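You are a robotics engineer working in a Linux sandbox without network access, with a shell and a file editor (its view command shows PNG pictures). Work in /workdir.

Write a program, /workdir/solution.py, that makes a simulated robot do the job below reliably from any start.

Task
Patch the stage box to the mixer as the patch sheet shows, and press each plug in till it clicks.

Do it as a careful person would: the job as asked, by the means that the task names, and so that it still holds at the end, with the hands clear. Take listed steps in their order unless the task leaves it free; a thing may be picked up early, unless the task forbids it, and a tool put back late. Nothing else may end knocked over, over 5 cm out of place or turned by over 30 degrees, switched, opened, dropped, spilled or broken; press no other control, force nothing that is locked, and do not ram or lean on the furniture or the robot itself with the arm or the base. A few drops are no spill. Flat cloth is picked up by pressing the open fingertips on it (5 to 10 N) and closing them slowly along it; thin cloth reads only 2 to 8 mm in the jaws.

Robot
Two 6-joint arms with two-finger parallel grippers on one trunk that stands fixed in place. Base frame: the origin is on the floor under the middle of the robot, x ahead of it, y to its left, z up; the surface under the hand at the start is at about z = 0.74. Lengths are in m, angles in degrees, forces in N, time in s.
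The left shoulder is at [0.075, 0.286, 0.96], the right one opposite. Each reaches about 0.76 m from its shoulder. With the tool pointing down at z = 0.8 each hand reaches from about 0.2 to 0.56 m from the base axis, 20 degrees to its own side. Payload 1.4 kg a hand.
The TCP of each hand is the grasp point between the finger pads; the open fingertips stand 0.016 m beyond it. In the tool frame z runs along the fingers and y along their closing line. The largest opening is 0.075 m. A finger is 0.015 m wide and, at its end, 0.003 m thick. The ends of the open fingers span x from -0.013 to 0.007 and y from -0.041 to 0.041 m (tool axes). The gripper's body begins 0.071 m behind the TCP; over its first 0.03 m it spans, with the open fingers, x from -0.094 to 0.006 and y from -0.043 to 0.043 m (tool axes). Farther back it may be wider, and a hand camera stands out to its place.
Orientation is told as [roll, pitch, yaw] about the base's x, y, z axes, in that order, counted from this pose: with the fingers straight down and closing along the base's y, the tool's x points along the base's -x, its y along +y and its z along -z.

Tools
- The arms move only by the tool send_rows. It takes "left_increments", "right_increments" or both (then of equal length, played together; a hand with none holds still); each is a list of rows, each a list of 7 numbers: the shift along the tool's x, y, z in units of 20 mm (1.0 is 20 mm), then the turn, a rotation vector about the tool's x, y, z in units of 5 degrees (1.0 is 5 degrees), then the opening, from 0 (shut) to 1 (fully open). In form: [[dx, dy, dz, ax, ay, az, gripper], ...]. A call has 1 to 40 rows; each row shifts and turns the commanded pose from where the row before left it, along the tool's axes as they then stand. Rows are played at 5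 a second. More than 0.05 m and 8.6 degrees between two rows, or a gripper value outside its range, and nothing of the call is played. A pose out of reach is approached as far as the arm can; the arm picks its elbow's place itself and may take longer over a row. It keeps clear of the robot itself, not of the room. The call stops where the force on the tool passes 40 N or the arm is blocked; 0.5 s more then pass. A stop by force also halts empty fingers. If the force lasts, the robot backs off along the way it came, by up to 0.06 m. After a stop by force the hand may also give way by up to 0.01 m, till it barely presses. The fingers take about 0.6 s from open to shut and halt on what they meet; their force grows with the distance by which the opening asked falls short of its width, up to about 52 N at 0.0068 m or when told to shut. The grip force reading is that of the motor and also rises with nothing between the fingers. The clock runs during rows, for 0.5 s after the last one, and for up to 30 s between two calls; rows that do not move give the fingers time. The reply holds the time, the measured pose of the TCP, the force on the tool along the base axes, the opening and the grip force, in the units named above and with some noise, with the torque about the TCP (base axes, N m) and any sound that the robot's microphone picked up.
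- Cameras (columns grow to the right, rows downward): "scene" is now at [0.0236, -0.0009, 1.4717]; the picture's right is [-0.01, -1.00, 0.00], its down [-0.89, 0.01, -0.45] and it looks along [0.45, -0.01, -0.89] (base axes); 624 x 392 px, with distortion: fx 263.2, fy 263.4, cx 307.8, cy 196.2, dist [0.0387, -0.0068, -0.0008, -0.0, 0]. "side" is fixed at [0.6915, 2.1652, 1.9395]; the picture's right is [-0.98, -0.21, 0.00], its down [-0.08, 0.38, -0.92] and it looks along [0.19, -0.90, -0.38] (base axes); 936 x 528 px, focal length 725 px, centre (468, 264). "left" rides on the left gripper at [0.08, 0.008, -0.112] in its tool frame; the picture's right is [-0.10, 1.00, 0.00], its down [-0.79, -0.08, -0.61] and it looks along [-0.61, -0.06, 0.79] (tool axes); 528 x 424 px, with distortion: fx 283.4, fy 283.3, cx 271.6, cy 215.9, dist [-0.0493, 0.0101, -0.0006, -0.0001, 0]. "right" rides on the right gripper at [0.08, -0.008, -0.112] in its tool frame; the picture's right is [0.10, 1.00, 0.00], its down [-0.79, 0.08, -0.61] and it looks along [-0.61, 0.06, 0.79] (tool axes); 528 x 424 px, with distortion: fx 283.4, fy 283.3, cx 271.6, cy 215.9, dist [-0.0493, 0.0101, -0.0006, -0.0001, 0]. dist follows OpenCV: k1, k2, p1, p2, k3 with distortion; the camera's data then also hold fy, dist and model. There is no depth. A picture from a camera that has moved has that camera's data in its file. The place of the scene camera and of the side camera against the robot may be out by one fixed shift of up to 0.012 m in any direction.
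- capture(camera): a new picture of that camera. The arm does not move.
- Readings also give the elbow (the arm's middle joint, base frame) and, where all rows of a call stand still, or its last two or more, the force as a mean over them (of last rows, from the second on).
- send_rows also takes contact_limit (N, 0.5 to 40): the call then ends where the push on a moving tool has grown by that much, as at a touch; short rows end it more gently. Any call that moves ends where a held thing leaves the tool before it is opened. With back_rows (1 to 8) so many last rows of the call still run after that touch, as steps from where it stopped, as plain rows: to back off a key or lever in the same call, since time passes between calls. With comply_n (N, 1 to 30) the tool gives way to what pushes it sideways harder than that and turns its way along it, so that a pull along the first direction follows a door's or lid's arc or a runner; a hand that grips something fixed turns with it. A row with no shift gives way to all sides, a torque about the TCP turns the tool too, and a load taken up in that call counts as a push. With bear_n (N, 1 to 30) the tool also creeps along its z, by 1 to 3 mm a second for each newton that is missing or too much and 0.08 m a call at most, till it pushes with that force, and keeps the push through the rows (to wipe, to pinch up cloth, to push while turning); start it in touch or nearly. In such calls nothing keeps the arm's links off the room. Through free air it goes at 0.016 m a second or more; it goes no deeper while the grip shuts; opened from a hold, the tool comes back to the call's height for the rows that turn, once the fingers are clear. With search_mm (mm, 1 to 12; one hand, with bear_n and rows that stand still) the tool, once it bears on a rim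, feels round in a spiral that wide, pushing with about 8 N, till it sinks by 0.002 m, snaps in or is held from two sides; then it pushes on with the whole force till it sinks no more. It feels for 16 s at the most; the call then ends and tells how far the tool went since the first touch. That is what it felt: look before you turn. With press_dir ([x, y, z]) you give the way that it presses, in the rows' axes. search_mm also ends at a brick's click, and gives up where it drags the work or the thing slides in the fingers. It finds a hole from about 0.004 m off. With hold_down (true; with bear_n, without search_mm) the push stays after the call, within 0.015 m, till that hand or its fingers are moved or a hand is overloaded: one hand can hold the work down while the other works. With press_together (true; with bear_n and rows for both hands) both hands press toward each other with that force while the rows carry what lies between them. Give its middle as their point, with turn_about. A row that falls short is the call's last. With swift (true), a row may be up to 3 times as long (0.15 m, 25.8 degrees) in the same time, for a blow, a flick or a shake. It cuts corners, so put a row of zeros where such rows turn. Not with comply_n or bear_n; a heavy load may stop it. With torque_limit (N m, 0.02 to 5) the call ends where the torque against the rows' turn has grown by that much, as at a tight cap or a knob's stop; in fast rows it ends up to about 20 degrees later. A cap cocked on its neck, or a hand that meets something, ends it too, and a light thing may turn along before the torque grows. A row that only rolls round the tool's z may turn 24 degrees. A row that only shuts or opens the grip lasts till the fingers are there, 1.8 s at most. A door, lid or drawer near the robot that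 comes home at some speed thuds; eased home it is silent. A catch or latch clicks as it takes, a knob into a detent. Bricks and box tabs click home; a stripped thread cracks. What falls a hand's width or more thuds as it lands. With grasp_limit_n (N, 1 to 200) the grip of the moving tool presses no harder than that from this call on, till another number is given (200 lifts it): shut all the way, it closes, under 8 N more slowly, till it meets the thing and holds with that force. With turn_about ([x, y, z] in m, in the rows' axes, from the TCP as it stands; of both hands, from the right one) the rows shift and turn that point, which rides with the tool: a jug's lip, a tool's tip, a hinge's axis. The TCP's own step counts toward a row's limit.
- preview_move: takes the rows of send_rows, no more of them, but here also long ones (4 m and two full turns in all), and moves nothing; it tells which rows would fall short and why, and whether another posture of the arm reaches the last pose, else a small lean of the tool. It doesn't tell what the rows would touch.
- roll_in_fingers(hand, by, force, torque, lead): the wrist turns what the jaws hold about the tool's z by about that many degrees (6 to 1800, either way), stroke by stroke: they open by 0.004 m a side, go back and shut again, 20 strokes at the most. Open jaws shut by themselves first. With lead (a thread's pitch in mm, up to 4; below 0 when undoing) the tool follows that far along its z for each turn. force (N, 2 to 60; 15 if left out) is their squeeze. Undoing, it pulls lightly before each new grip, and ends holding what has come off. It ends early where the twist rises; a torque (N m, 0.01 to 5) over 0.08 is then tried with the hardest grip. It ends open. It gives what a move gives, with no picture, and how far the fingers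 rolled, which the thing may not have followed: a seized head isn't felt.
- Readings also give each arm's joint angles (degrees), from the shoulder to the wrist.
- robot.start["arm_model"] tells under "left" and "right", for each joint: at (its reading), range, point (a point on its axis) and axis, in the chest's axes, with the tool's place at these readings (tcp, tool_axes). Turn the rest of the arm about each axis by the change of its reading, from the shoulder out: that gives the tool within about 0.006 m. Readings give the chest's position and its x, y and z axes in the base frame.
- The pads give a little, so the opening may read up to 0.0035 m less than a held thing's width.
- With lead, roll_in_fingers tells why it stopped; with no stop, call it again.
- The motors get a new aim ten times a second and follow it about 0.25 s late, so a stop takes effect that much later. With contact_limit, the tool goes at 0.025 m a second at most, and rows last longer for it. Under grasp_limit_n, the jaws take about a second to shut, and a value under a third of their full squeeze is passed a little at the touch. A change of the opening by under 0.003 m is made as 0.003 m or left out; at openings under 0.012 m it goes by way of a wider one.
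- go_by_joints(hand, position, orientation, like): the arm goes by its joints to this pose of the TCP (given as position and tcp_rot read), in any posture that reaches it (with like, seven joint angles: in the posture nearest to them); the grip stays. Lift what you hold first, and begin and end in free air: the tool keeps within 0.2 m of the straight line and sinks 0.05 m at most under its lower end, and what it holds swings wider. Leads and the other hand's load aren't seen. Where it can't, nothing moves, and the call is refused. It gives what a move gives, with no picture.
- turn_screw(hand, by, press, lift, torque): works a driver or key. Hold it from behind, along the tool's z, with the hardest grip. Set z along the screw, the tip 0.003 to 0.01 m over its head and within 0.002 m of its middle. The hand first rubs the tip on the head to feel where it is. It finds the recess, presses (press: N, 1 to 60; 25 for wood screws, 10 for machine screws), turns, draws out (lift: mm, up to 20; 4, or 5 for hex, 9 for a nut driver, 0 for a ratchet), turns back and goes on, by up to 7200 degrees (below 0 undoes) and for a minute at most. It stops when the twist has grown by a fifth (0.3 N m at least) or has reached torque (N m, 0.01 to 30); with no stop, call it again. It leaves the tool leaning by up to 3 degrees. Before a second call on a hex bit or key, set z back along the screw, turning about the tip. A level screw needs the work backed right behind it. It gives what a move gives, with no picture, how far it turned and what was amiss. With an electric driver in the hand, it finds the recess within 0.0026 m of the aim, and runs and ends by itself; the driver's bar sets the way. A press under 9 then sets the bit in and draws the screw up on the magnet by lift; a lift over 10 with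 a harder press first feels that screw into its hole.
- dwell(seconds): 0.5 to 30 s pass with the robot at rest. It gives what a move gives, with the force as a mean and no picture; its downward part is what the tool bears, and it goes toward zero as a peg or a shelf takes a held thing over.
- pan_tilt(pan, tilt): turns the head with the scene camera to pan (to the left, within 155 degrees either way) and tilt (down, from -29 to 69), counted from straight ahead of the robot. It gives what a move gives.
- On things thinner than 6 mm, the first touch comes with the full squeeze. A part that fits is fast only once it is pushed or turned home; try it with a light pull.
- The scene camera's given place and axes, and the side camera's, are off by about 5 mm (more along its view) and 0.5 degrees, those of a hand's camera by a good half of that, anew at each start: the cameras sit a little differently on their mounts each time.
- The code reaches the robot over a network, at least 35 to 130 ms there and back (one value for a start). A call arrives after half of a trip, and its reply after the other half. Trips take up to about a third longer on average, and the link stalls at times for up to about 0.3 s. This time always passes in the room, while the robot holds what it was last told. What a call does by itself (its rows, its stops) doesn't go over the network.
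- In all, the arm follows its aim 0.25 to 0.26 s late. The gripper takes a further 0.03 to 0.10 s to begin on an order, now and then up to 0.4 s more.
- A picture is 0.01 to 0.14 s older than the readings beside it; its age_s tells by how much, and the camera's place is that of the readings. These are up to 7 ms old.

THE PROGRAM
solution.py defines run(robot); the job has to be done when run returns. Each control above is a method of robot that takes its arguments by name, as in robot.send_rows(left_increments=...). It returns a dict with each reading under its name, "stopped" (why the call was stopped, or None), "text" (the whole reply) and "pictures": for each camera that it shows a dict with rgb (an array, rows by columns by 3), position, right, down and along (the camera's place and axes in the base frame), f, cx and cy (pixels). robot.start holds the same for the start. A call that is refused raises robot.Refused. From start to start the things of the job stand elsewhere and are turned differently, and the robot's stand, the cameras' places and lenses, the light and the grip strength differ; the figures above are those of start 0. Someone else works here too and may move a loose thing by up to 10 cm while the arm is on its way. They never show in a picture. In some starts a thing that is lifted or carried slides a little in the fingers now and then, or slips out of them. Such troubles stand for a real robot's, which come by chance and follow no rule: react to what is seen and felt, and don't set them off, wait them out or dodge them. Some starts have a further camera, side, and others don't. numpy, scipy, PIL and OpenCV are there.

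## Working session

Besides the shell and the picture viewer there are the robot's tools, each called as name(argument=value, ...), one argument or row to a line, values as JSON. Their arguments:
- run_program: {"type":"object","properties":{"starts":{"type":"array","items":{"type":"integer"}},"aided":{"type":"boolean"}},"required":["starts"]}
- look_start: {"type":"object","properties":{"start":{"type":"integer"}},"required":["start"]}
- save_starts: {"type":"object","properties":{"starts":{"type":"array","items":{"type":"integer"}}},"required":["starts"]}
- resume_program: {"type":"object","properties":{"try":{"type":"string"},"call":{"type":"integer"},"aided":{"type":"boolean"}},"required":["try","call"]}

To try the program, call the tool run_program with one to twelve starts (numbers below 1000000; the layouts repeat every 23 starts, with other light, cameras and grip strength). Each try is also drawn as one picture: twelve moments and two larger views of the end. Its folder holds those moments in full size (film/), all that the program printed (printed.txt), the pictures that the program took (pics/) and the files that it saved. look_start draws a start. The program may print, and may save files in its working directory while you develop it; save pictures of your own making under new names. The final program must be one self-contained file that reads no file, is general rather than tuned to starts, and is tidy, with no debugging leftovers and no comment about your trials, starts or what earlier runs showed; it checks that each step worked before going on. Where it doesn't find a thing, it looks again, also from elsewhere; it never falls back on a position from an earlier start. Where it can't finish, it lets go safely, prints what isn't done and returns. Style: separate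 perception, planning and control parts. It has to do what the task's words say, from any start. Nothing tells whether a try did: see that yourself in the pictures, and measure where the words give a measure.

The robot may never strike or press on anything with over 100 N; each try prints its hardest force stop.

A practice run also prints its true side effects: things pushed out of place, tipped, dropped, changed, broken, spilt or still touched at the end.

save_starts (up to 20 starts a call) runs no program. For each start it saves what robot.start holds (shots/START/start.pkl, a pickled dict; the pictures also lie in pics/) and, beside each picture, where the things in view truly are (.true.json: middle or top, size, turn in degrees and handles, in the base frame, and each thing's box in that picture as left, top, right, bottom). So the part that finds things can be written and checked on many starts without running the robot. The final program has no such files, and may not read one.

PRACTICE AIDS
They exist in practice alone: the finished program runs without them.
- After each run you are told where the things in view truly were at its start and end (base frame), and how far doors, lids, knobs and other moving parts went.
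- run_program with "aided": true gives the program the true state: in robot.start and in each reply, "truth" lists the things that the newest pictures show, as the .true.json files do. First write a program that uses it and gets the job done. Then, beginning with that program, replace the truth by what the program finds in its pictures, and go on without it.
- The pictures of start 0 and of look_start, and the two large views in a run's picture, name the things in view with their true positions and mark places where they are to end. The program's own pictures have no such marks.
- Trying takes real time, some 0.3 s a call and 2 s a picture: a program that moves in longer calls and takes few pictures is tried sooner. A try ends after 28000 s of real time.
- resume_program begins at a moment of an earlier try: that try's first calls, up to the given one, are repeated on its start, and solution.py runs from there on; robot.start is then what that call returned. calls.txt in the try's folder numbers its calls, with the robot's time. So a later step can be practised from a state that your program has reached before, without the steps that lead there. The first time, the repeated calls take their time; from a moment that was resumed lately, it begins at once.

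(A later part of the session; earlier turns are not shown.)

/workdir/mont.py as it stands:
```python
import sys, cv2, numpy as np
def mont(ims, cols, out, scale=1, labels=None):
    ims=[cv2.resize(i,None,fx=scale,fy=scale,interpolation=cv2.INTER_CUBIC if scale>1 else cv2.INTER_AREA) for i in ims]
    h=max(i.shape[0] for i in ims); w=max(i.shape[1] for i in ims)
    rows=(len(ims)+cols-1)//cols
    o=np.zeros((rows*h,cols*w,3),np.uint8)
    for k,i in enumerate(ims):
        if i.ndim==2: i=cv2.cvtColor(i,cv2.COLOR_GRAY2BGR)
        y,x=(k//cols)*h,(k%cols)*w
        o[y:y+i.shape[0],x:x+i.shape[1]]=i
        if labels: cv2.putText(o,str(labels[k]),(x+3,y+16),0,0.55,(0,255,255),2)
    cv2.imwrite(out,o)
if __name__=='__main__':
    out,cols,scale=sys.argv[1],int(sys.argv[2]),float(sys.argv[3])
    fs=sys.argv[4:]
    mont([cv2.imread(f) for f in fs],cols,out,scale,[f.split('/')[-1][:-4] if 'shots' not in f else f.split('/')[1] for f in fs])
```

```bash
cd /workdir && cat dev/hooks.py && cat seq.sh && cat src/30_panels.py
```

```text
import pickle, time, traceback
np.set_printoptions(precision=1,suppress=True,linewidth=220)
DEV={'n':0,'call':0,'fits':[],'truth':{},'pics':{},'depth':0}
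SC=np.r_[[1000]*3,[1/DEG]*3]
def desc(g):
    z=g[:3,2];b=np.arccos(-z[2])/DEG*(1 if g[2,0]<0 else -1);c=apply(g,CAMERA_MOUNT['left'][:3,3]*[1,0,1])
    return '%s%.0f b%.0f f%.0f'%('R' if holds_rear(g) else 'N',apply(g,8*MM*Z)[2]*1000,b,np.arctan2(z[1],z[0])/DEG)
LOG=[]
def say(*a):
    if not LOG: LOG.append(open('log.txt','w'))
    LOG[0].write(' '*DEV['depth']+' '.join(str(x) for x in a)+'\n');LOG[0].flush()
import builtins
def print(*a):
    say('!!',*a);builtins.print(*a)
class Spy:
    def __init__(s,r): s.r=r;s.start=r.start;s.Refused=r.Refused
    def capture(s,camera):
        r=s.r.capture(camera=camera);DEV['n']+=1;DEV['call']+=1
        for t in r.get('truth',[]): DEV['truth'][t['name']]=t
        return r
    def send_rows(s,**k):
        if DEV.get('preview') and len(list(k.values())[0])>4:
            t=s.r.preview_move(**{a:b for a,b in k.items() if 'incr' in a})['text'];DEV['call']+=1
            if 'short' in t or DEV['preview']==1: say('PREVIEW',t[:600]);DEV['preview']=2
        r=s.r.send_rows(**k);DEV['call']+=1
        h='left' if 'left_increments' in k else 'right'
        extra=[l for l in r['text'].split('\n') if l.strip() and not l.startswith(('left','right','chest','head','clock'))]
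        F=np.array(r[h+'_contact_force'])
        if extra or r['stopped'] or len(k)>1 or np.linalg.norm(F)>18: say('#%d'%DEV['call'],h,{a:b for a,b in k.items() if 'incr' not in a and a!='press_dir'},'t%.0f'%r['clock'],'F',F,'w',r[h+'_gripper_width'],'STOP' if r['stopped'] else '',r['stopped'] or '',extra)
        return r
    def __getattr__(s,n): return getattr(s.r,n)
def wrap(cls,name,after=None,before=None):
    f=getattr(cls,name)
    def g(self,*a,**k):
        if before: say('>',name,before(self,*a,**k));DEV['depth']+=1
        try: r=f(self,*a,**k)
        finally:
            if before: DEV['depth']-=1
        if after:
            t=after(self,r,*a,**k)
            if t: say(name,t)
        return r
    setattr(cls,name,g)
def _pic(self,p,hand):
    p.n=DEV['n'];DEV['pics'][p.n]=dict(pose=p.pose,grippers=p.grippers,hand=hand,call=DEV['call'],read=p.read,focal=p.focal,centre=p.centre,distortion=p.distortion)
wrap(Arms,'picture',_pic)
_fp=fit_plug
def fit_plug(picture,colour,kind,prior,stiff,*a,**k):
    f=_fp(picture,colour,kind,prior,stiff,*a,**k)
    if kind:
        DEV['fits'].append(('plug',picture.n,picture.pose,colour,kind,f.pose,f.with_stripe,prior,stiff))
        say('pic%d %s fit'%(picture.n,picture.hand),colour,kind,'share %.2f n%.0f sc%.1f fr%.2f st%d'%(f.share,f.count,f.score,f.front,f.with_stripe),step_between(prior,f.pose)*SC,'' if f.good() else 'BAD')
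    return f
_fps=find_plugs
def find_plugs(picture,colour,*a):
    r=_fps(picture,colour,*a)
    for f in r:
        DEV['fits'].append(('plug',picture.n,picture.pose,colour,f.kind() or 'female',f.pose,f.with_stripe,None,None));say(' found',colour,f.kind(),'fr%.2f s%.2f n%.0f sc%.1f st%d'%(f.front,f.share,f.count,f.score,f.with_stripe),f.pose[:3,3]*1000,f.pose[:3,2])
    return r
def _scan(self,r,p,*a):
    o=[]
    for pl in r:
        t=DEV['truth'].get(str(pl));o.append('%s%s%s%s'%(pl.colour[0],pl.kind[0],(pl.middle()*1000).round().astype(int),'' if not t else 'e%.0f'%(1000*np.linalg.norm(pl.middle()-t['centre']))))
    return 'pic%d '%p.n+' '.join(o)
wrap(Job,'scan',_scan)
_fpa=fit_panel
def fit_panel(picture,name,pose,a,b):
    f=_fpa(picture,name,pose,a,b)
    if b<=2*DEG:
        DEV['fits'].append(('panel',picture.n,picture.pose,name,f.pose));say('pic%d'%picture.n,name,'share %.2f n%.0f/%.0f'%(f.share,f.count,f.expected),step_between(pose,f.pose)*SC)
    return f
for _n in ('pick','insert','hand_over','locate','put_down','pull_aside','recover','try_socket','wipe','drive_home'): wrap(Job,_n,before=lambda s,p,*a,**k:'%s call%d t%.0f cpu%.0f'%(p,DEV['call'],s.arms.reading['clock'],time.process_time()))
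wrap(Job,'study_grasp',lambda s,r,p,*a,**k:'%s %s w%.1f'%(s.hand,desc(s.held),s.arms.opening(s.hand)*1000))
wrap(Job,'sight_socket',lambda s,r,p,*a,**k:'tip %s tilt %s F %s'%(r[1]*1000,step_between(r[0],p.pose)[3:]/DEG,s.arms.force(s.hand)))
wrap(GraspPlanner,'picks',lambda s,r,*a:['%.1f %s %s o%.0f'%(c,h,desc(g),o*1000) for c,h,g,o in r[:2]] or 'none')
wrap(GraspPlanner,'next_hand_over',lambda s,r,g,held,*a:'%s at %s gap %.0f'%(desc(r[0]),(r[1][:3,3]*1000).round(),grasps_gap(g,held,r[0][None])[0]*1000))
wrap(Arms,'settle',lambda s,r,h,goal,*a,**k:'%s'%(step_between(goal,s.tool(h))*SC))
wrap(Arms,'follow',lambda s,r,h,path,*a,**k:'' if r else 'FAILED %s miss %s goal %s q %s now %s'%(h,step_between(forward(h,path[-1]),s.tool(h))*SC,forward(h,path[-1])[:3,3]*1000,s.calibration.read_joints(h,path[-1])/DEG,s._read_joints(h)/DEG))
wrap(Job,'press',lambda s,r,p,socket,held,d,f:'%dN %s'%(f,step_between(socket,s.arms.tool(s.hand)@inverse(held))*SC))
def dump(job=None):
    pickle.dump({'fits':DEV['fits'],'pics':DEV['pics'],'panels':job and {n:job.calibration.panel(n) for n in job.calibration.place_of},'cal':job and job.calibration.__dict__|{'mount_fits':{}},'plugs':job and {str(p):p.pose for p in job.plugs}},open('log.pkl','wb'))

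for _n in ('find_panel_again','survey','calibrate','read_sheet','inspect','withdraw'): wrap(Job,_n,before=lambda s,*a,**k:'%s call%d t%.0f cpu%.0f'%(a,DEV['call'],s.arms.reading['clock'],time.process_time()))
wrap(Calibration,'add_sight',lambda s,r,hand,read,cam,name,fit,moved:'pic%d %s %s s%.2f %s %s'%(DEV['n'],hand,name,fit.share,fit.pose[:3,3]*1000,'NEW PLACE' if moved else ''))
wrap(Job,'look_into_sockets',lambda s,r,*a:{str(p):round(h*1000,1) for p,h in r.items()} or 'nothing')
wrap(Job,'read_sheet',lambda s,r:[(str(p),p.index) for p in s.plugs])
wrap(Job,'__init__',lambda s,r,*a:DEV.update(job=s))
_run=run
def run(robot):
    try: _run(Spy(robot))
    except Exception: print(traceback.format_exc())
    job=DEV['job']
    import resource
    print('SEATED','%dMB'%(resource.getrusage(0).ru_maxrss/1000),len(job.room.seated),'pics',DEV['n'],'calls',DEV['call'],'cpu%.0f'%time.process_time(),[(str(p),p.setbacks) for p in job.plugs if p.setbacks])
    dump(job)
#!/bin/bash
# seq.sh RUN_START [maxchars]: one-line story
f=$(ls -d runs/$1*)/log.txt
python3 - "$f" "${2:-1500}" "${3:-0}" <<'PY'
import sys,re
out=[];last=None;pic=0
for n,l in enumerate(open(sys.argv[1]),1):
    m=re.search(r'pic(\d+)',l)
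    if m: pic=int(m[1])
    if n<int(sys.argv[3]): continue
    m=re.match(r' *> (pick|hand_over|insert|put_down|pull_aside|wipe|try_socket) (\w+) (\w)\w+ plug call\d+ t(\d+)',l)
    if m:
        who=m[2][0]+m[3].upper()
        if who!=last: out.append('\n%s@%s[L%d p%d]'%(who,m[4],n,pic+1));last=who
        out.append({'pick':'P','hand_over':'H','insert':'I','put_down':'DOWN','pull_aside':'ASIDE','wipe':'w','try_socket':'t'}[m[1]])
    elif l.lstrip().startswith('!!'): out.append('{p%d L%d %s}'%(pic,n,re.sub(r'\w+ (fe)?male plug|the | on its way| it was','',l.split(':',1)[-1]).strip()[:32]))
    elif 'heard' in l: out.append(re.search(r'heard: (\w+)',l)[1])
    elif 'STOP' in l: out.append('STOP')
    elif 'FAILED' in l: out.append('x')
    elif 'NEW PLACE' in l and pic>12: out.append('MOVED')
    elif '> inspect' in l: out.append('\nINSPECT')
print(' '.join(out)[:int(sys.argv[2])])
PY
# ======================================================================================================================
# Perception: the mixer and the stage box
# ======================================================================================================================
# A panel's frame lies in its top, in the middle of its row of sockets: z up, the white marks toward -x.

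PANELS = ("mixer", "stage box")
SOCKET_NAMES = {"mixer": "123456", "stage box": "ABCDEF"}
SOCKET_PITCH = 44 * MM
SOCKET_Y = (2.5 - np.arange(6)) * SOCKET_PITCH
PANEL_HEIGHT, PANEL_HALF_WIDTH, FLANGE_HEIGHT = 52 * MM, 142 * MM, 0.9 * MM
PANEL_X = {"mixer": (-155 * MM, 25 * MM), "stage box": (-58 * MM, 25 * MM)}
NOMINAL_TABLE = 0.74


def panel_edges(name):
    edges = Edges()
    for y in SOCKET_Y:
        edges.add_rectangle(np.array([-12.85 * MM, y, 1.6 * MM]), 2.25 * MM * X, 2.5 * MM * Y, 1.5 * MM)
        if name == "mixer":
            edges.add_rectangle(np.array([-29.8 * MM, y, 0]), 8.5 * MM * X, 15 * MM * Y, 3 * MM)
            edges.add_circle(np.array([-51.8 * MM, y, 9.2 * MM]), 5.1 * MM, 10, mix=(1, -0.5, -0.5), weight=0.7)
            edges.add_circle(np.array([-76.8 * MM, y, 9.2 * MM]), 5.1 * MM, 10, mix=(-1, 0, 1), weight=0.7)
        else:
            for side in (-1, 1):
                corner = np.array([0, y + side * 13.6 * MM, FLANGE_HEIGHT])
                edges.add_line(corner - 13 * MM * X, corner + 13 * MM * X, 4 * MM, side * Y, mix=(-2, 0, 2), weight=0.7)
    if name == "stage box":
        edges.add_rectangle(np.array([-36.8 * MM, 0, 0]), 17 * MM * X, 138 * MM * Y, 4 * MM, mix=(0.7, 0.3, 0))
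        edges.add_line((25 * MM, -0.135, 0), (25 * MM, 0.135, 0), 8 * MM, X, mix=(1, 0, 0), weight=0.3)
    return edges.table()


PANEL_EDGES = {name: panel_edges(name) for name in PANELS}


def panel_sketch(name, pitch):
    """A rough drawing of the far part of a panel's top, from x = 22 mm toward the robot."""
    scale = 4
    sketch = np.zeros((scale * (112 if name == "mixer" else 80), scale * 284, 3), np.float32)
    sketch[:] = (0.27, 0.27, 0.29) if name == "mixer" else (0.2, 0.35, 0.65)

    def patch(x, y, length, width, colour):
        corners = [(round(scale * (142 - y + k * width / 2)), round(scale * (22 - x + k * length / 2))) for k in (-1, 1)]
        cv2.rectangle(sketch, *corners, colour, -1)

    if name == "stage box":
        patch(-37, 0, 34, 276, (0.9,) * 3)
    for y in SOCKET_Y / MM:
        patch(0, y, 31, 27, (0.2,) * 3)
        patch(0, y, 16, 16, (0.05,) * 3)
        patch(-13, y, 5, 5, (0.9,) * 3)
        if name == "mixer":
            patch(-30, y, 17, 30, (0.9,) * 3)
            patch(-30, y, 11, 8, (0.55,) * 3)
        else:
            patch(-31, y, 13, 10, (0.6,) * 3)
            patch(-47, y, 7, 22, (0.7,) * 3)
    return cv2.resize(sketch, None, fx=MM / scale / pitch, fy=MM / scale / pitch, interpolation=cv2.INTER_AREA)


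def panel_candidates(picture, name, height, count=4):
    """Poses at which a panel's sketch matches the picture best."""
    pitch, x_range, y_range = 2.5 * MM, (-0.3, 0.27), (-0.45, 0.45)

    def detail(image):
        both = np.dstack([image.min(2), image[..., 2] - image[..., 0]])
        return both - cv2.GaussianBlur(both, (0, 0), 5)

    sketch = detail(panel_sketch(name, pitch))
    found = []
    for yaw in np.arange(-16, 17, 4) * DEG:
        for rise in (-0.012, 0, 0.012):
            plane = frame(turn(yaw * Z), (0.45, -0.05, height + rise))
            flat, seen = picture.flatten(plane, x_range, y_range, pitch, picture.tones)
            seen = cv2.erode(seen.astype(np.uint8), np.ones((7, 7), np.uint8))
            match = cv2.matchTemplate(detail(flat) * seen[..., None], sketch, cv2.TM_CCORR)
            for _ in range(2):
                _, value, _, (column, row) = cv2.minMaxLoc(match)
                cv2.circle(match, (column, row), 8, 0, -1)
                found.append((value, plane @ shift(x_range[1] - row * pitch - 22 * MM,
                                                   y_range[1] - column * pitch - PANEL_HALF_WIDTH)))
    best = []
    for _, pose in sorted(found, key=lambda item: -item[0]):
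        if all(np.linalg.norm(pose[:2, 3] - other[:2, 3]) > 0.02 for other in best):
            best.append(pose)
    return best[:count]


def fit_panel(picture, name, pose, shift_spread, turn_spread):
    """Fits a panel near a pose that is known to within the given spreads."""
    edges = PANEL_EDGES[name]
    reaches = (9, 6, 4, 3, 2, 2) if shift_spread > 3 * MM else (5, 3, 2, 2)
    return fit_pose(picture, lambda at: edges[picture.shows(apply(at, edges[:, :3]), 2 * MM)], pose,
                    springs(shift_spread, turn_spread), reaches)


def find_panel(picture, name, height):
    """Finds a panel anywhere in a picture, or None where it cannot be told from one that is a socket farther along."""
    def best(poses, spread):
        return max((fit_panel(picture, name, pose, spread, 4 * DEG) for pose in poses), key=lambda fit: fit.merit)

    fit = best(panel_candidates(picture, name, height), 0.02)
    for _ in range(3):
        rival = best([fit.pose @ shift(y=k * SOCKET_PITCH) for k in (-2, -1, 1, 2)], 3 * MM)
        if rival.merit < fit.merit - 8:
            return fit if fit.share > 0.6 and fit.count > 80 else None
        fit = max(fit, rival, key=lambda fit: fit.merit)
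    return None


def socket_pose(panel, index):
    """The pose of a plug that is home in a socket."""
    return panel @ shift(0, SOCKET_Y[index], FLANGE_HEIGHT)
```

```bash
cd /workdir && ls runs/ | tail -15 && ls runs/020_start25 runs/020_start25/film && for s in 24 25 26 28 34 35; do echo "== $s"; ./seq.sh 020_start$s 1100; done
```

```text
019_start0
019_start3
019_start8
020_start24
020_start25
020_start26
020_start27
020_start28
020_start29
020_start30
020_start31
020_start32
020_start33
020_start34
020_start35
runs/020_start25:
calls.txt
film
film.png
log.pkl
log.txt
pics
printed.txt
solution.py

runs/020_start25/film:
00_0s.png
01_48s.png
02_99s.png
03_155s.png
04_222s.png
05_319s.png
06_492s.png
07_674s.png
08_877s.png
09_1029s.png
10_1203s.png
11_1383s.png
== 24

bF@105[L40 p18] P H I t snap 
bM@186[L100 p32] P H I t snap 
gF@280[L165 p47] P H H I t snap 
gM@383[L240 p66] P H I t snap 
oF@485[L313 p83] P H I x {p90 L341 right arm was held up} I t snap 
oM@563[L379 p97] P H I t MOVED {p106 L409 mixer is not where} I t snap 
rF@672[L452 p114] P H I t snap 
rM@756[L515 p128] P DOWN P H {p137 L547 no way to pass plug to other han} DOWN P H I t snap 
yF@968[L614 p152] P H I t {p163 L707 stage box is not where} I t {p167 L743 stage box is not where} I t {p171 L781 stage box is not where} DOWN 
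yM@1108[L795 p172] P H I t snap 
yF@1214[L927 p194] P H I t {p206 L1033 stage box is not where} I t {p209 L1064 stage box is not where} I t {p212 L1096 stage box is not where} DOWN P H H I t {p227 L1217 stage box is not where} I t {p230 L1249 stage box is not where} I t {p233 L1278 stage box is not where} DOWN P H H I t {p254 L1440 stage box is not where} I t {p258 L1482 stage box is not where} I t {p261 L1509 stage box is not where} DOWN 
INSPECT {p264 L1544 is not in stage box socket C} {p264 L1545 !! SEATED 260MB 9 pics 264 calls}
== 25

bF@112[L40 p18] P H thud I t snap 
bM@197[L101 p32] P {p36 L118 is no longer before left hand} P {p38 L129 is no longer where} P {p41 L142 is no longer before left hand} P {p53 L165 is nowhere to be seen} P H I t t snap 
gF@492[L262 p77] P H I t snap 
gM@576[L322 p91] P H I t x t x {p107 L399 left hand did not get to its pla} I t snap 
oF@709[L441 p114] P H I t snap 
oM@810[L502 p128] P MOVED H I t snap 
rF@925[L569 p146] P H I t snap 
rM@1017[L640 p161] P H I t snap 
yF@1094[L697 p175] P H H I t t snap 
yM@1242[L826 p201] P H {p207 L847 right hand missed} H I t snap 
INSPECT {p220 L914 !! All leads are patched as shee} {p220 L915 !! SEATED 264MB 10 pics 220 call}
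== 26

bF@95[L36 p16] P H I t snap 
bM@181[L95 p30] P H I t snap 
gF@277[L158 p46] P H I t snap 
gM@356[L218 p60] P H I t snap 
oF@469[L283 p76] P H I t snap 
oM@546[L345 p90] P H I t {p106 L401 mixer is not where} I t {p113 L436 mixer is not where} I t {p120 L466 mixer is not where} DOWN P H H H I t snap 
yM@937[L564 p147] P H I t snap 
yF@1034[L623 p161] P H I t x x x x x {p176 L687 stage box is not where} I t snap 
rF@1182[L740 p186] P H I t {p196 L781 left hand did not get to its pla} H x {p196 L786 left arm was held up} H x {p196 L791 left arm was held up} DOWN 
rM@1307[L794 p197] P H I t snap 
rF@1405[L860 p213] P H I t {p230 L927 stage box is not where} I t t w t w t t t {p269 L1143 does not go in} I t t w x x x t w t t t {p310 L1377 does not go in} DOWN P H I t t w x x x t w t t t 
INSPECT {p357 L1638 !! All leads are patched as shee} {p357 L1639 !! SEATED 266MB 10 pics 357 call}
== 28

bF@127[L36 p19] P H I t snap 
bM@218[L100 p34] P {p44 L116 is nowhere to be seen} P {p55 L134 is nowhere to be seen} P {p66 L152 is nowhere to be seen} P {p77 L170 is nowhere to be seen} P {p88 L188 is nowhere to be seen} P {p99 L206 is nowhere to be seen} 
gF@605[L208 p100] P H H I t snap 
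gM@710[L278 p118] P H I t snap 
oF@794[L335 p132] P H I t snap 
oM@869[L393 p146] P ASIDE P H I t snap 
rF@993[L466 p163] P H I t snap 
rM@1083[L527 p177] P H I t snap 
yF@1168[L585 p191] P H I t snap 
yM@1268[L661 p207] P H I t snap 
bM@1358[L720 p221] P H I t snap 
INSPECT {p238 L799 !! All leads are patched as shee} {p238 L800 !! SEATED 266MB 10 pics 238 call}
== 34

bF@106[L38 p17] P H I t t snap 
bM@199[L130 p37] P H I t snap 
gF@336[L196 p55] P H H I t snap 
gM@442[L267 p73] P {p76 L286 is not in right hand} P H H {p87 L321 right hand missed} x H STOP x {p87 L328 right arm was held up} x P thud H I t snap 
rF@644[L455 p103] P H I t snap 
rM@732[L577 p117] P H I t snap 
oF@819[L683 p131] P H {p137 L731 right hand missed} DOWN P H I t snap 
oM@970[L859 p152] P H I t snap 
yF@1089[L988 p168] P H I t {p181 L1104 stage box is not where} H H I t snap 
yM@1322[L1224 p196] P H I t snap 
INSPECT {p212 L1362 !! All leads are patched as shee} {p212 L1363 !! SEATED 266MB 10 pics 212 call}
== 35

bF@117[L42 p19] P H I t snap 
bM@208[L108 p34] P H I t snap 
gF@297[L169 p50] P H H I t snap 
gM@416[L240 p68] P H {p74 L263 left hand missed} H {p77 L273 left hand missed} H {p80 L283 left hand missed} DOWN x {p80 L287 right arm was held up} H {p82 L295 left hand does not see} H H H I t snap 
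oF@694[L365 p101] P H I t snap 
oM@784[L425 p115] P H I t t snap 
rF@886[L511 p134] P H I t snap 
rM@972[L569 p148] P H I t snap 
yF@1070[L633 p162] P H H H I t snap 
yM@1227[L715 p184] P H H H I t snap 
INSPECT {p210 L821 !! All leads are patched as shee} {p210 L822 !! SEATED 266MB 10 pics 210 call}
```

View /workdir/runs/020_start24/film.png

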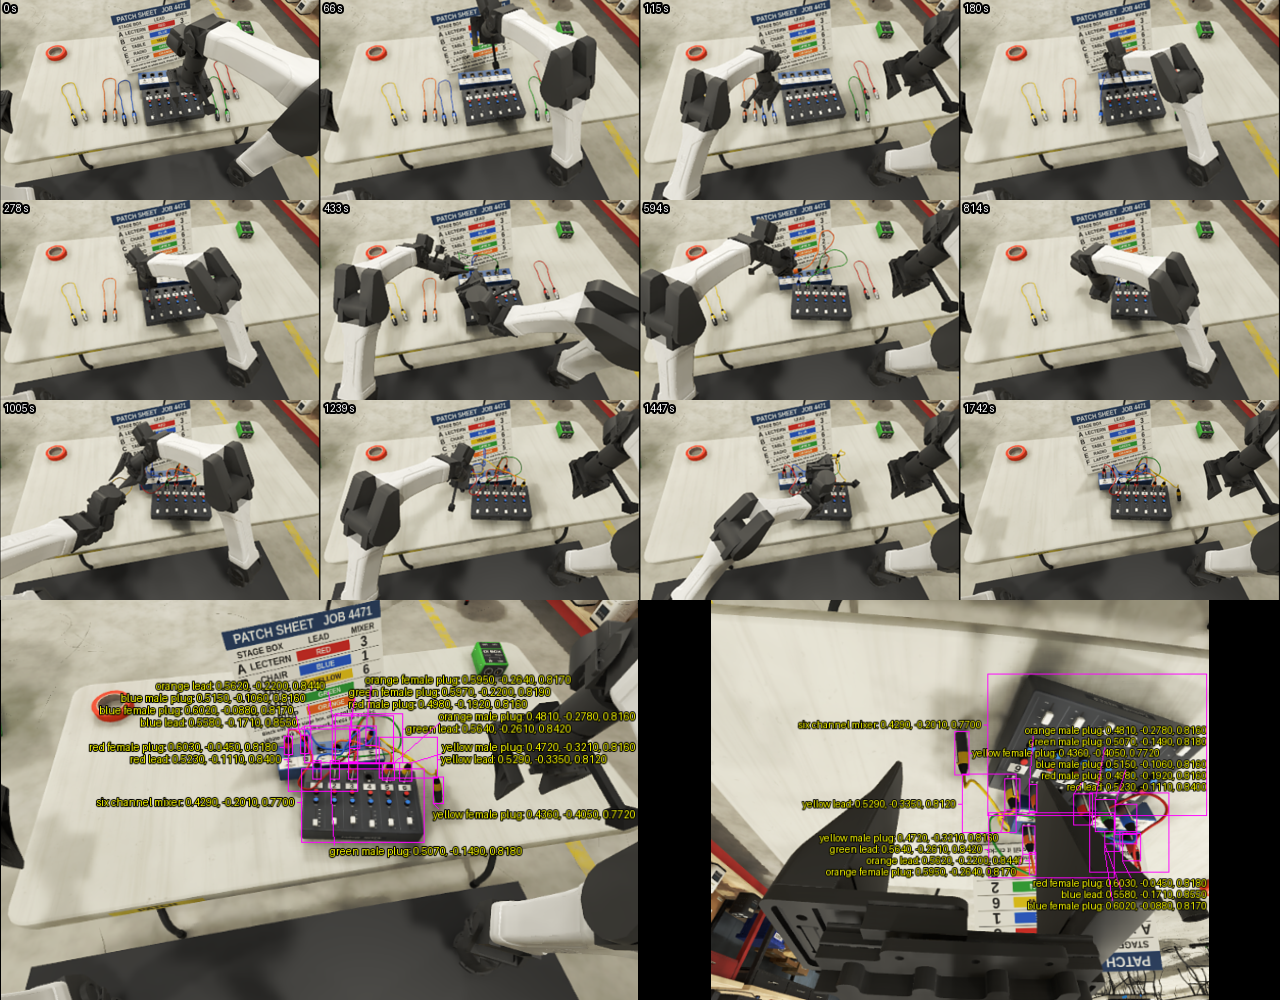

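```bash
cd /workdir && cat show.py | head -30; tail -5 runs/020_start24/printed.txt | cut -c1-300; sed -n 247,290p runs/020_start35/log.txt | cut -c1-170
```

```text
"""python3 show.py RUN pics... [-s scale] [-c cols] [-z (crop round the fit)] [-r raw]"""
from lib import *
import pickle,sys,glob,json
from mont import mont
def load(run):
    d=glob.glob(f'runs/{int(run):03d}_start*')[0] if str(run).isdigit() else glob.glob(f'runs/{run}*')[0]
    L=pickle.load(open(d+'/log.pkl','rb'))
    files=sorted((f for f in glob.glob(d+'/pics/*.png') if not f.split('/')[-1].startswith('000')),key=lambda f:int(f.split('/')[-1].split('_')[0]))
    files=[f for f in files if f.endswith(('left.png','right.png'))]
    def pic(n):
        f=files[n-1];j=json.load(open(f[:-4]+'.json'));m=L['pics'][n]
        p=Picture(dict(rgb=cv2.imread(f)[...,::-1],f=m['focal'][0],fy=m['focal'][1],cx=m['centre'][0],cy=m['centre'][1],dist=m['distortion'],right=X,down=Y,along=Z,position=np.zeros(3)))
        p.pose,p.grippers,p.hand,p.read,p.n=m['pose'],m['grippers'],m['hand'],m['read'],n;p.tool=p.grippers[0][1]
        return p
    return L,pic,d
def dots(im,px,sc,col):
    for q in px: cv2.circle(im,tuple(int(round(x)) for x in np.clip((q+.5)*sc-.5,-50,5000)),1,col,-1)
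if __name__=='__main__':
    a=sys.argv[2:];opt=lambda k,d:float(a.pop(a.index(k)+1)) if k in a else d
    sc=opt('-s',1.5);cols=int(opt('-c',2));zoom='-z' in a;raw='-r' in a
    ns=[]
    for x in a:
        if x[0]!='-': ns+=list(range(int(x.split(':')[0]),int(x.split(':')[-1])+1))
    L,pic,d=load(sys.argv[1]);ims=[]
    for n in ns:
        p=pic(n);im=cv2.resize(np.ascontiguousarray(p.rgb[...,::-1]),None,fx=sc,fy=sc,interpolation=cv2.INTER_CUBIC);c=np.array([264,150])
        for f in L['fits']:
            if f[1]!=n: continue
            p.pose=f[2]
            if f[0]=='plug':
yellow female plug: the stage box is not where it was
yellow female plug: the stage box is not where it was
yellow female plug: the stage box is not where it was
Not done: the yellow female plug is not in stage box socket C
SEATED 260MB 9 pics 264 calls 1307 cpu183 [('orange female plug', 1), ('orange male plug', 1), ('yellow female plug', 12), ('red male plug', 1)]
  pic68 stage box share 1.00 n22/22 [-1.7  2.4 -4.6 -0.1  0.4 -0.4]
 picks ['2.4 right N8 b90 f-167 o38', '3.0 right R37 b100 f-167 o38']
 pic69 right fit green male share 0.99 n54 sc3.7 fr0.63 st1 [ -0.9   1.6   1.9   1.1  -0.6 -98.2] 
 settle [-0.4  1.2  0.5  0.2 -0.2 -0.2]
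 pic70 right fit green male share 0.98 n53 sc3.5 fr0.50 st1 [ 0.2  1.1 -0.9  0.5  0.1  0.3] 
 settle [ 0.9 -0.3  0.3  0.1 -0.   0.4]
 pic71 right fit green male share 0.78 n20 sc2.9 fr0.55 st1 [-0.2 -0.3  0.2  0.3 -0.4 -0. ] 
 study_grasp right N8 b90 f-69 w18.4
> hand_over green male plug call264 t435 cpu68
 next_hand_over R36 b45 f110 at [ 412. -245.  978.] gap 4
 pic72 right fit green male share 0.76 n19 sc2.5 fr0.15 st1 [ 0.3  0.4 -0.2  0.2 -0.8 -0.9] 
 study_grasp right N8 b90 f-68 w18.4
 pic73 left fit green male share 0.91 n46 sc3.5 fr0.71 st0 [-1.8 -3.2  1.2  1.5  1.4 -3.1] 
 settle [-1.3  3.5 -0.7 -0.4  0.1  0.4]
 pic74 left fit green male share 0.89 n45 sc3.5 fr0.68 st0 [-0.1  0.9 -0.7 -0.  -0.3  3.5] 
 settle [-0.8 -0.6  0.1  0.2 -0.2 -0.1]
!! green male plug: the left hand missed the green male plug
> recover green male plug call282 t466 cpu69
> hand_over green male plug call284 t469 cpu70
 next_hand_over R36 b45 f110 at [ 447. -226.  976.] gap 3
 pic75 right fit green male share 0.85 n25 sc3.1 fr0.12 st0 [-0.1 -0.5  0.3 -0.3  0.2  0. ] 
 study_grasp right N8 b90 f-65 w18.4
 pic76 left fit green male share 0.91 n46 sc3.5 fr0.74 st0 [-1.  -3.7  0.7  1.6  0.9 10.1] 
 settle [ 0.3  0.4 -0.3  0.1 -0.  -0. ]
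 pic77 left fit green male share 0.94 n45 sc3.6 fr0.73 st0 [ 0.4  1.5 -1.  -0.1 -0.5 15.8] 
 settle [ 0.  -0.1 -0.2 -0.  -0.2 -0. ]
!! green male plug: the left hand missed the green male plug
> recover green male plug call294 t494 cpu71
> hand_over green male plug call296 t497 cpu71
 next_hand_over R34 b32 f110 at [ 395. -254.  955.] gap 3
 pic78 right fit green male share 0.73 n34 sc3.1 fr0.17 st1 [ -0.3   0.7  -0.4  -0.2   0.1 -10.2] 
 study_grasp right N8 b90 f-65 w18.4
 pic79 left fit green male share 0.89 n41 sc3.5 fr0.74 st0 [-0.3 -2.4  2.2  0.5  0.2  3.7] 
 settle [-0.6  0.6 -0.2  0.1 -0.1 -0. ]
 pic80 left fit green male share 0.89 n42 sc3.5 fr0.75 st0 [ 0.3 -0.1  0.4  0.3  0.4 -6.9] 
 settle [ 0.3  0.5  0.1 -0.1 -0.1 -0.2]
!! green male plug: the left hand missed the green male plug
> recover green male plug call308 t524 cpu72
> put_down green male plug call310 t527 cpu72
 follow FAILED right miss [ -35.4  106.2 -185.    -3.7  -51.9  -51.6] goal [ 396.2 -383.5  792.3] q [-10.6  36.  101.8  38.7  90.6 -22.3] now [ -6.5 -11.3 125.9  25.2  53
!! green male plug: the right arm was held up on its way
> recover green male plug call313 t532 cpu73
> hand_over green male plug call314 t533 cpu73
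 next_hand_over R34 b32 f110 at [ 493. -251.  977.] gap 4
```

```bash
cd /workdir && cat src/35_plugs.py
```

```text
# ======================================================================================================================
# Perception: the plugs
# ======================================================================================================================
# A plug's frame lies on its axis where the nose meets the body: z toward the cord, the white stripe toward -x.

KINDS = ("female", "male")
PANEL_OF = {"female": "stage box", "male": "mixer"}
NOSE_LENGTH, NOSE_RADIUS = {"female": 11 * MM, "male": 13.9 * MM}, {"female": 8.9 * MM, "male": 7.9 * MM}
HOME_DEPTH = {"female": 9.9 * MM, "male": 11.8 * MM}
PLUG_RADIUS, BAND_RADIUS, BOOT_RADII = 9.9 * MM, 10.15 * MM, (9.6 * MM, 4.4 * MM)
BAND, TAIL = (22.85 * MM, 40.65 * MM), 57.2 * MM
STRIPE, STRIPE_HALF_WIDTH, STRIPE_RADIUS = (3.2 * MM, 37.8 * MM), 1.7 * MM, 10.05 * MM
AT_BAND = shift(z=np.mean(BAND))
SILVER = 0.4


def plug_edges(picture, pose, colour, kind, with_stripe, with_nose=True):
    """The edges of a plug that the picture should show."""
    eye = apply(inverse(pose), picture.pose[:3, 3])
    bearing, distance = np.arctan2(eye[1], eye[0]), max(np.hypot(*eye[:2]), 0.02)
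    edges, mix, silver = Edges(), COLOUR_MIXES[colour], kind == "male"
    tip = -NOSE_LENGTH[kind]

    def outline(ends, radii, count, sign, **more):
        taper = (radii[0] - radii[1]) / (ends[1] - ends[0])
        cosine = (radii[0] - taper * (eye[2] - ends[0])) / distance
        for out in ring(bearing + np.arccos(cosine) * np.array([-1, 1])) if abs(cosine) < 0.6 else ():
            if not (with_stripe and out[0] < -0.85 and radii[1] >= PLUG_RADIUS):
                a, b = (radius * out + z * Z for radius, z in zip(radii, ends))
                edges.add(a + np.linspace(0.15, 0.85, count)[:, None] * (b - a), unit(b - a), sign * out, **more)

    def arc(z, radius, angles, way, **more):
        edges.add(radius * ring(angles) + z * Z, np.cross(Z, ring(angles)), way * Z, **more)

    plain = dict(either=True, weight=0.3 if silver else 0.6)
    outline((tip, 0), [NOSE_RADIUS[kind]] * 2, 4, 1, **plain)
    outline((0, BAND[0]), [PLUG_RADIUS] * 2, 8, 1, **plain)
    outline(BAND, [BAND_RADIUS] * 2, 7, -1, mix=mix)
    outline((BAND[1], TAIL), BOOT_RADII, 4, 1, weight=0.6)
    near = bearing + np.linspace(-1.1, 1.1, 11)
    bare = near[np.cos(near) > -0.85] if with_stripe else near
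    arc(BAND[0], BAND_RADIUS, bare, 1, mix=mix)
    arc(BAND[1], BAND_RADIUS - 0.7 * MM, bare, -1, mix=mix)
    arc(tip, NOSE_RADIUS[kind] - 0.5 * MM, near + np.pi * (eye[2] < tip), -1, **plain)
    if silver and eye[2] < tip - 0.5 * distance:
        arc(tip, NOSE_RADIUS[kind] - 0.5 * MM, near, -1, **plain)
    if abs(eye[2] - TAIL) < 0.35 * distance:
        arc(TAIL, BOOT_RADII[1], bearing + np.array([-0.25, 0, 0.25]), 1, mix=mix, weight=0.6)
    frontal = np.clip(-2.5 * np.cos(bearing) - 0.5, 0, 1)
    for z, way in zip(STRIPE, (1, -1)) if with_stripe and frontal else ():
        edges.add(z * Z - STRIPE_RADIUS * X, Y, way * Z, mix=np.eye(3)[np.argmin(mix)], weight=4 * frontal)
        edges.add(np.linspace(STRIPE[0] + 2 * MM, STRIPE[1] - 2 * MM, 15)[:, None] * Z - STRIPE_RADIUS * X
                  + way * STRIPE_HALF_WIDTH * Y, Z, -way * Y, weight=frontal)
    table = edges.table()
    return table[picture.shows(apply(pose, table[:, :3])) & (with_nose | (table[:, 2] > 0))]


class Likeness:
    """How much a picture looks like a plug of some colour at each of many poses. It is sampled on a grid that is laid
    round the plug's near side, so the plug's roll does not matter."""

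    ALONG = np.array([-9, -4, 6, 11, 16, 20, 25.5, 28.5, 31.5, 34.5, 37, 44.5, 48.5, 52.5, 61, 66]) * MM
    ACROSS = np.r_[-13, np.arange(-9, 9.1, 1.2), 13] * MM
    NOSE, BODY, BAND, BOOT, CORD = slice(0, 2), slice(2, 6), slice(6, 11), slice(11, 14), slice(14, 16)

    def __init__(self, picture, poses, colour, unhidden=False):
        axis, origin = poses[:, :3, 2], poses[:, :3, 3]
        sight = picture.pose[:3, 3] - origin
        side = unit(np.cross(axis, sight))
        near = np.cross(side, axis)
        radius = np.interp(self.ALONG, (-2 * MM, 0, BAND[1], TAIL, 0.06), (8 * MM, 0.01, 0.01, 4 * MM, 2 * MM))
        bulge = np.sqrt(np.maximum(radius[:, None] ** 2 - self.ACROSS ** 2, 0))
        grid = np.stack(np.broadcast_arrays(self.ALONG[:, None], self.ACROSS, bulge), -1)
        points = origin[:, None] + grid.reshape(-1, 3) @ np.stack([axis, side, near], 1)
        self.shown = np.ones(bulge.shape, bool) if unhidden else picture.shows(points[0]).reshape(bulge.shape)
        values = picture.sample(picture.project(points), picture.shade(colour)).reshape((-1,) + bulge.shape + (3,))
        coloured, bright, pale = np.moveaxis(values, -1, 0)
        inner, core, outer = np.abs(self.ACROSS) < 8 * MM, np.abs(self.ACROSS) < 3.5 * MM, np.abs(self.ACROSS) > 0.012

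        level = np.maximum(self._mean(bright, self.BAND, inner, 0.5), 0.12)
        ridge = (pale[:, :, 3:-3] - 0.5 * (pale[:, :, 1:-5] + pale[:, :, 5:-1])) / level[:, None, None]
        weights = self.shown[:, 3:-3] * np.array([0] * 2 + [1] * 4 + [1.5] * 5 + [0] * 5)[:, None]
        stripe = ((np.minimum(ridge, 0.6) * weights).sum(1) / np.maximum(weights.sum(0), 5)).max(1)

        front = np.where((self.shown & inner)[:6], bright[:, :6], np.nan).reshape(len(poses), -1)
        shown = np.isfinite(front[0]).sum()
        self.front = np.sort(front)[:, int(0.4 * shown)] / np.sqrt(level) * (1 if shown >= 20 else np.nan)
        self.band = self._mean(coloured, self.BAND, inner)
        self.score = (np.minimum(self.band, 0.5) * 2 + self.band - self._mean(coloured, self.BAND, outer)
                      - 2 * self._mean(coloured, self.BODY, inner) - 2 * self._mean(coloured, self.BOOT, core)
                      + np.clip(1.4 - 2 * self._mean(bright, self.BOOT, core, 0.4 * level) / level, -1, 0.7)
                      + 0.7 * np.minimum(self._mean(coloured, self.CORD, core, 0.3) * 2, 1) + 1.5 * stripe)

    def _mean(self, values, rows, columns, otherwise=0.0):
        shown = self.shown[rows] & columns
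        return values[:, rows][:, shown].mean(1) if shown.sum() >= 3 else np.zeros(len(values)) + otherwise


def refine_likeness(picture, colour, prior, stiffness, rounds=4, count=300):
    """Searches round a pose, as far as its information matrix allows, for the best likeness to a plug."""
    random = np.random.default_rng(0)
    root = np.linalg.cholesky(np.linalg.inv(stiffness))
    centre, shape = np.zeros(6), 1.3 * np.eye(6)
    for _ in range(rounds):
        draws = np.vstack([centre, centre + random.normal(size=(count, 6)) @ shape.T])
        steps = draws @ root.T
        pivoted = np.c_[steps[:, :3] + np.cross(steps[:, 3:], AT_BAND[:3, 3]), steps[:, 3:] * (1, 1, 0)]
        poses = prior @ AT_BAND @ step_pose(pivoted) @ inverse(AT_BAND)
        score = Likeness(picture, poses, colour).score - 0.02 * (draws ** 2).sum(1)
        best = np.argsort(-score)[:count // 15]
        centre, shape = draws[best[0]], np.linalg.cholesky(0.7 * np.cov(draws[best].T) + 0.05 * shape @ shape.T)
    return poses[best]


def find_stripe(picture, pose, colour):
    """Goes round the near side of a plug's band for a gap in its colour; a glint, unlike the stripe, leaves the colour
    in the light. Returns the pose rolled to have its stripe there, and how clear the gap is, from 0 to 1."""
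    eye = apply(inverse(pose), picture.pose[:3, 3])
    angles = np.arctan2(eye[1], eye[0]) + np.arange(-72, 73, 3) * DEG
    points = apply(pose, (BAND_RADIUS * ring(angles) + np.linspace(25, 36, 6)[:, None, None] * MM * Z).reshape(-1, 3))
    shown = picture.shows(points, 0.5 * MM).reshape(6, -1, 1)
    light = (picture.sample(picture.project(points)).reshape(6, -1, 3) * shown).sum(0) / np.maximum(shown.sum(0), 1)
    mix, shown = np.array(COLOUR_MIXES[colour]), shown.sum((0, 2)) >= 2
    amount, apart = light @ mix / mix.clip(0).sum(), (angles - angles[:, None]) / DEG
    gap, *flanks = (shown & (np.abs(apart - middle) < width) for middle, width in ((0, 10), (-27, 8), (27, 8)))
    clearness = 1.0 * (gap.sum(1) >= 6)
    for values in (amount, amount / (light.max(1) + 0.004)):
        inside, *beside = (part @ values / np.maximum(part.sum(1), 1) for part in [gap] + flanks)
        beside = np.sort(np.where([flank.sum(1) >= 3 for flank in flanks], beside, np.max(beside, 0)), 0)
        clearness = np.minimum(clearness, 1 - np.clip(inside / np.maximum(beside.mean(0), 1e-4), 0, 1))
    clearness *= (beside[1] > 0.25) * np.clip(beside[0] / np.maximum(beside[1], 0.01) + 0.6, 0, 1)
    best = np.convolve(clearness, np.ones(3), "same").argmax()
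    return pose @ frame(turn((angles[best] - np.pi) * Z)), clearness[best]


class PlugFit(Fit):
    """A plug's fit, with whether its stripe shows, its likeness score, and how bright its front is."""

    def __init__(self, fit, likeness, with_stripe):
        self.__dict__.update(fit.__dict__, with_stripe=with_stripe)
        self.score, self.band, self.front = likeness.score[0], likeness.band[0], likeness.front[0]

    def kind(self):
        return None if np.isnan(self.front) else KINDS[int(self.front > SILVER)]

    def good(self):
        """Whether the fit bears out a plug that was expected there."""
        if self.count <= 15:
            return self.count > 9 and self.share > 0.8
        return (self.share > 0.62 and self.score > 2.0 or self.share > 0.75 and self.band > 0.3
                or self.share > 0.83 and self.count > 35)

    def convincing(self):
        """Whether the fit shows a plug where none was expected."""
        return self.share > 0.72 and self.count > 36 and self.score > 2.8


def fit_plug(picture, colour, kind, prior, stiffness, with_nose=True, least_score=-np.inf):
    """Fits a plug near a pose with the given information matrix. Its kind may be None, for not known."""
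    starts = refine_likeness(picture, colour, prior, stiffness)
    likeness = Likeness(picture, starts[:1], colour)
    if likeness.score[0] < least_score:
        return PlugFit(Fit(prior, np.zeros((6, 6)), 0.0, 0.0), likeness, False)
    kind = kind or KINDS[int(likeness.front[0] > SILVER)]

    def attempt(pose, with_stripe, reaches):
        roll = step_between(prior, pose)[5]
        anchor = prior @ frame(turn(roll * Z)) if roll ** 2 * stiffness[5, 5] > 4 else prior
        fit = fit_pose(picture, lambda at: plug_edges(picture, at, colour, kind, with_stripe, with_nose), pose,
                       stiffness, reaches, anchor)
        step = step_between(anchor, fit.pose)
        return fit.merit - 0.3 * step @ stiffness @ step, fit, with_stripe

    def attempts(poses, reaches):
        for pose in poses:
            rolled, clearness = find_stripe(picture, pose, colour)
            striped = [attempt(rolled, True, reaches)] if clearness > 0.4 else []
            yield from striped
            if clearness < 0.75 or striped[0][1].share < 0.8:
                yield attempt(unrolled(pose, prior), False, reaches)

    def best(options):
        return max(options, key=lambda option: option[0])

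    chosen = best(attempts([starts[0], starts[4], prior], (6, 4, 3, 2, 2)))
    if chosen[1].share < 0.9:
        sight = unit(apply(chosen[1].pose, AT_BAND[:3, 3]) - picture.pose[:3, 3])
        chosen = best([chosen, *attempts(frame(position=np.outer((-10, -5, 5, 10), sight * MM)) @ chosen[1].pose, (4, 3, 2, 2))])
    _, fit, with_stripe = chosen
    rolled, clearness = find_stripe(picture, fit.pose, colour)
    if clearness < 0.3 if with_stripe else clearness > 0.55:
        _, fit, with_stripe = attempt(unrolled(fit.pose, prior) if with_stripe else rolled, not with_stripe, (3, 2, 2))
    return PlugFit(fit, Likeness(picture, fit.pose[None], colour), with_stripe)


def unrolled(pose, like):
    """A plug's pose, rolled about its axis to be as near as may be to another."""
    turned = pose[:3, :3].T @ like[:3, :3]
    return pose @ frame(turn(np.arctan2(turned[1, 0] - turned[0, 1], turned[0, 0] + turned[1, 1]) * Z))


def lying_poses(point, headings, slopes=0.0):
    """Poses of a plug with its band at a point and its stripe upward; the cord leaves toward each heading."""
    return frame(turn_about(Z, headings) @ turn_about(Y, np.pi / 2 - np.asarray(slopes)), point) @ inverse(AT_BAND)


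def band_spots(picture, colour, height, count=40):
    """Pixels at which a patch of the colour is about as large as a plug's band would be at that height."""
    mask = picture.shade(colour)[..., 0]
    rows, columns = np.mgrid[0:picture.height:8, 0:picture.width:8]
    points = picture.on_level(np.c_[columns.ravel(), rows.ravel()], height)
    sizes = picture.focal[0] * 2 * PLUG_RADIUS / ((points - picture.pose[:3, 3]) @ picture.pose[:3, 2])
    sizes = cv2.resize(sizes.reshape(rows.shape).astype(np.float32), mask.shape[::-1])
    merit = np.zeros_like(mask)
    for size in 13 * 1.4 ** np.arange(5):
        patch = cv2.GaussianBlur(mask, (0, 0), 0.3 * size) - cv2.GaussianBlur(mask, (0, 0), 0.9 * size)
        merit = np.where(np.abs(np.log(np.maximum(sizes, 1) / size)) < 0.18, patch, merit)
    spots = []
    while len(spots) < count:
        _, value, _, spot = cv2.minMaxLoc(merit)
        if value < 0.11:
            break
        cv2.circle(merit, spot, round(0.8 * float(sizes[spot[::-1]])), 0, -1)
        spots.append(spot)
    return spots


def guess_pose(picture, colour, spot, height, slopes):
    """The best likeness to a plug whose band shows at a pixel and is at about that height, and its pose."""
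    headings, slopes, offsets = (a.ravel() for a in np.meshgrid(np.arange(0, 360, 15) * DEG, slopes, (-4 * MM, 0, 4 * MM)))
    poses = lying_poses(picture.on_level([spot], height + 6 * MM)[0], headings, slopes)
    side = unit(np.cross(poses[:, :3, 2], -picture.rays([spot])[0]))
    poses[:, :3, 3] += offsets[:, None] * side - 7 * MM * np.cross(side, poses[:, :3, 2])
    scores = Likeness(picture, poses, colour, unhidden=True).score
    return scores.max(), poses[scores.argmax()]


def find_plugs(picture, colour, table, worth_trying=lambda spot: True):
    """The fits of all plugs of a colour that lie, lean or hang in a picture."""
    guesses = [(guess_pose(picture, colour, spot, table + PLUG_RADIUS, [0]),
                guess_pose(picture, colour, spot, table + 0.05, np.array([-30, 0, 40]) * DEG))
               for spot in band_spots(picture, colour, table + 0.025) if worth_trying(spot)]
    found = []
    for (flat_score, flat), (score, raised) in sorted(guesses, key=lambda guess: -max(guess[0][0], guess[1][0]))[:12]:
        band = apply(flat, AT_BAND[:3, 3])
        if max(flat_score, score) < 1.7 or any(np.linalg.norm(band - apply(fit.pose, AT_BAND[:3, 3])) < 0.012 for fit in found):
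            continue
        lying = springs((2.5 * MM, 4 * MM, 4 * MM), (10 * DEG, 4 * DEG, 1.0), AT_BAND)
        fit = fit_plug(picture, colour, None, flat, lying, least_score=2.7)
        if fit.share < 0.85 or not fit.convincing():
            sight = frame(raised[:3, :3].T @ facing(unit(band - picture.pose[:3, 3])), AT_BAND[:3, 3])
            other = fit_plug(picture, colour, None, raised, springs((5 * MM, 5 * MM, 0.025), 22 * DEG, sight), least_score=2.9)
            if other.convincing() and (other.merit > fit.merit + 12 or not fit.convincing()):
                fit = other
        if fit.convincing() and all(np.linalg.norm(fit.pose[:3, 3] - known.pose[:3, 3]) > 0.015 for known in found):
            found.append(fit)
    return found
```

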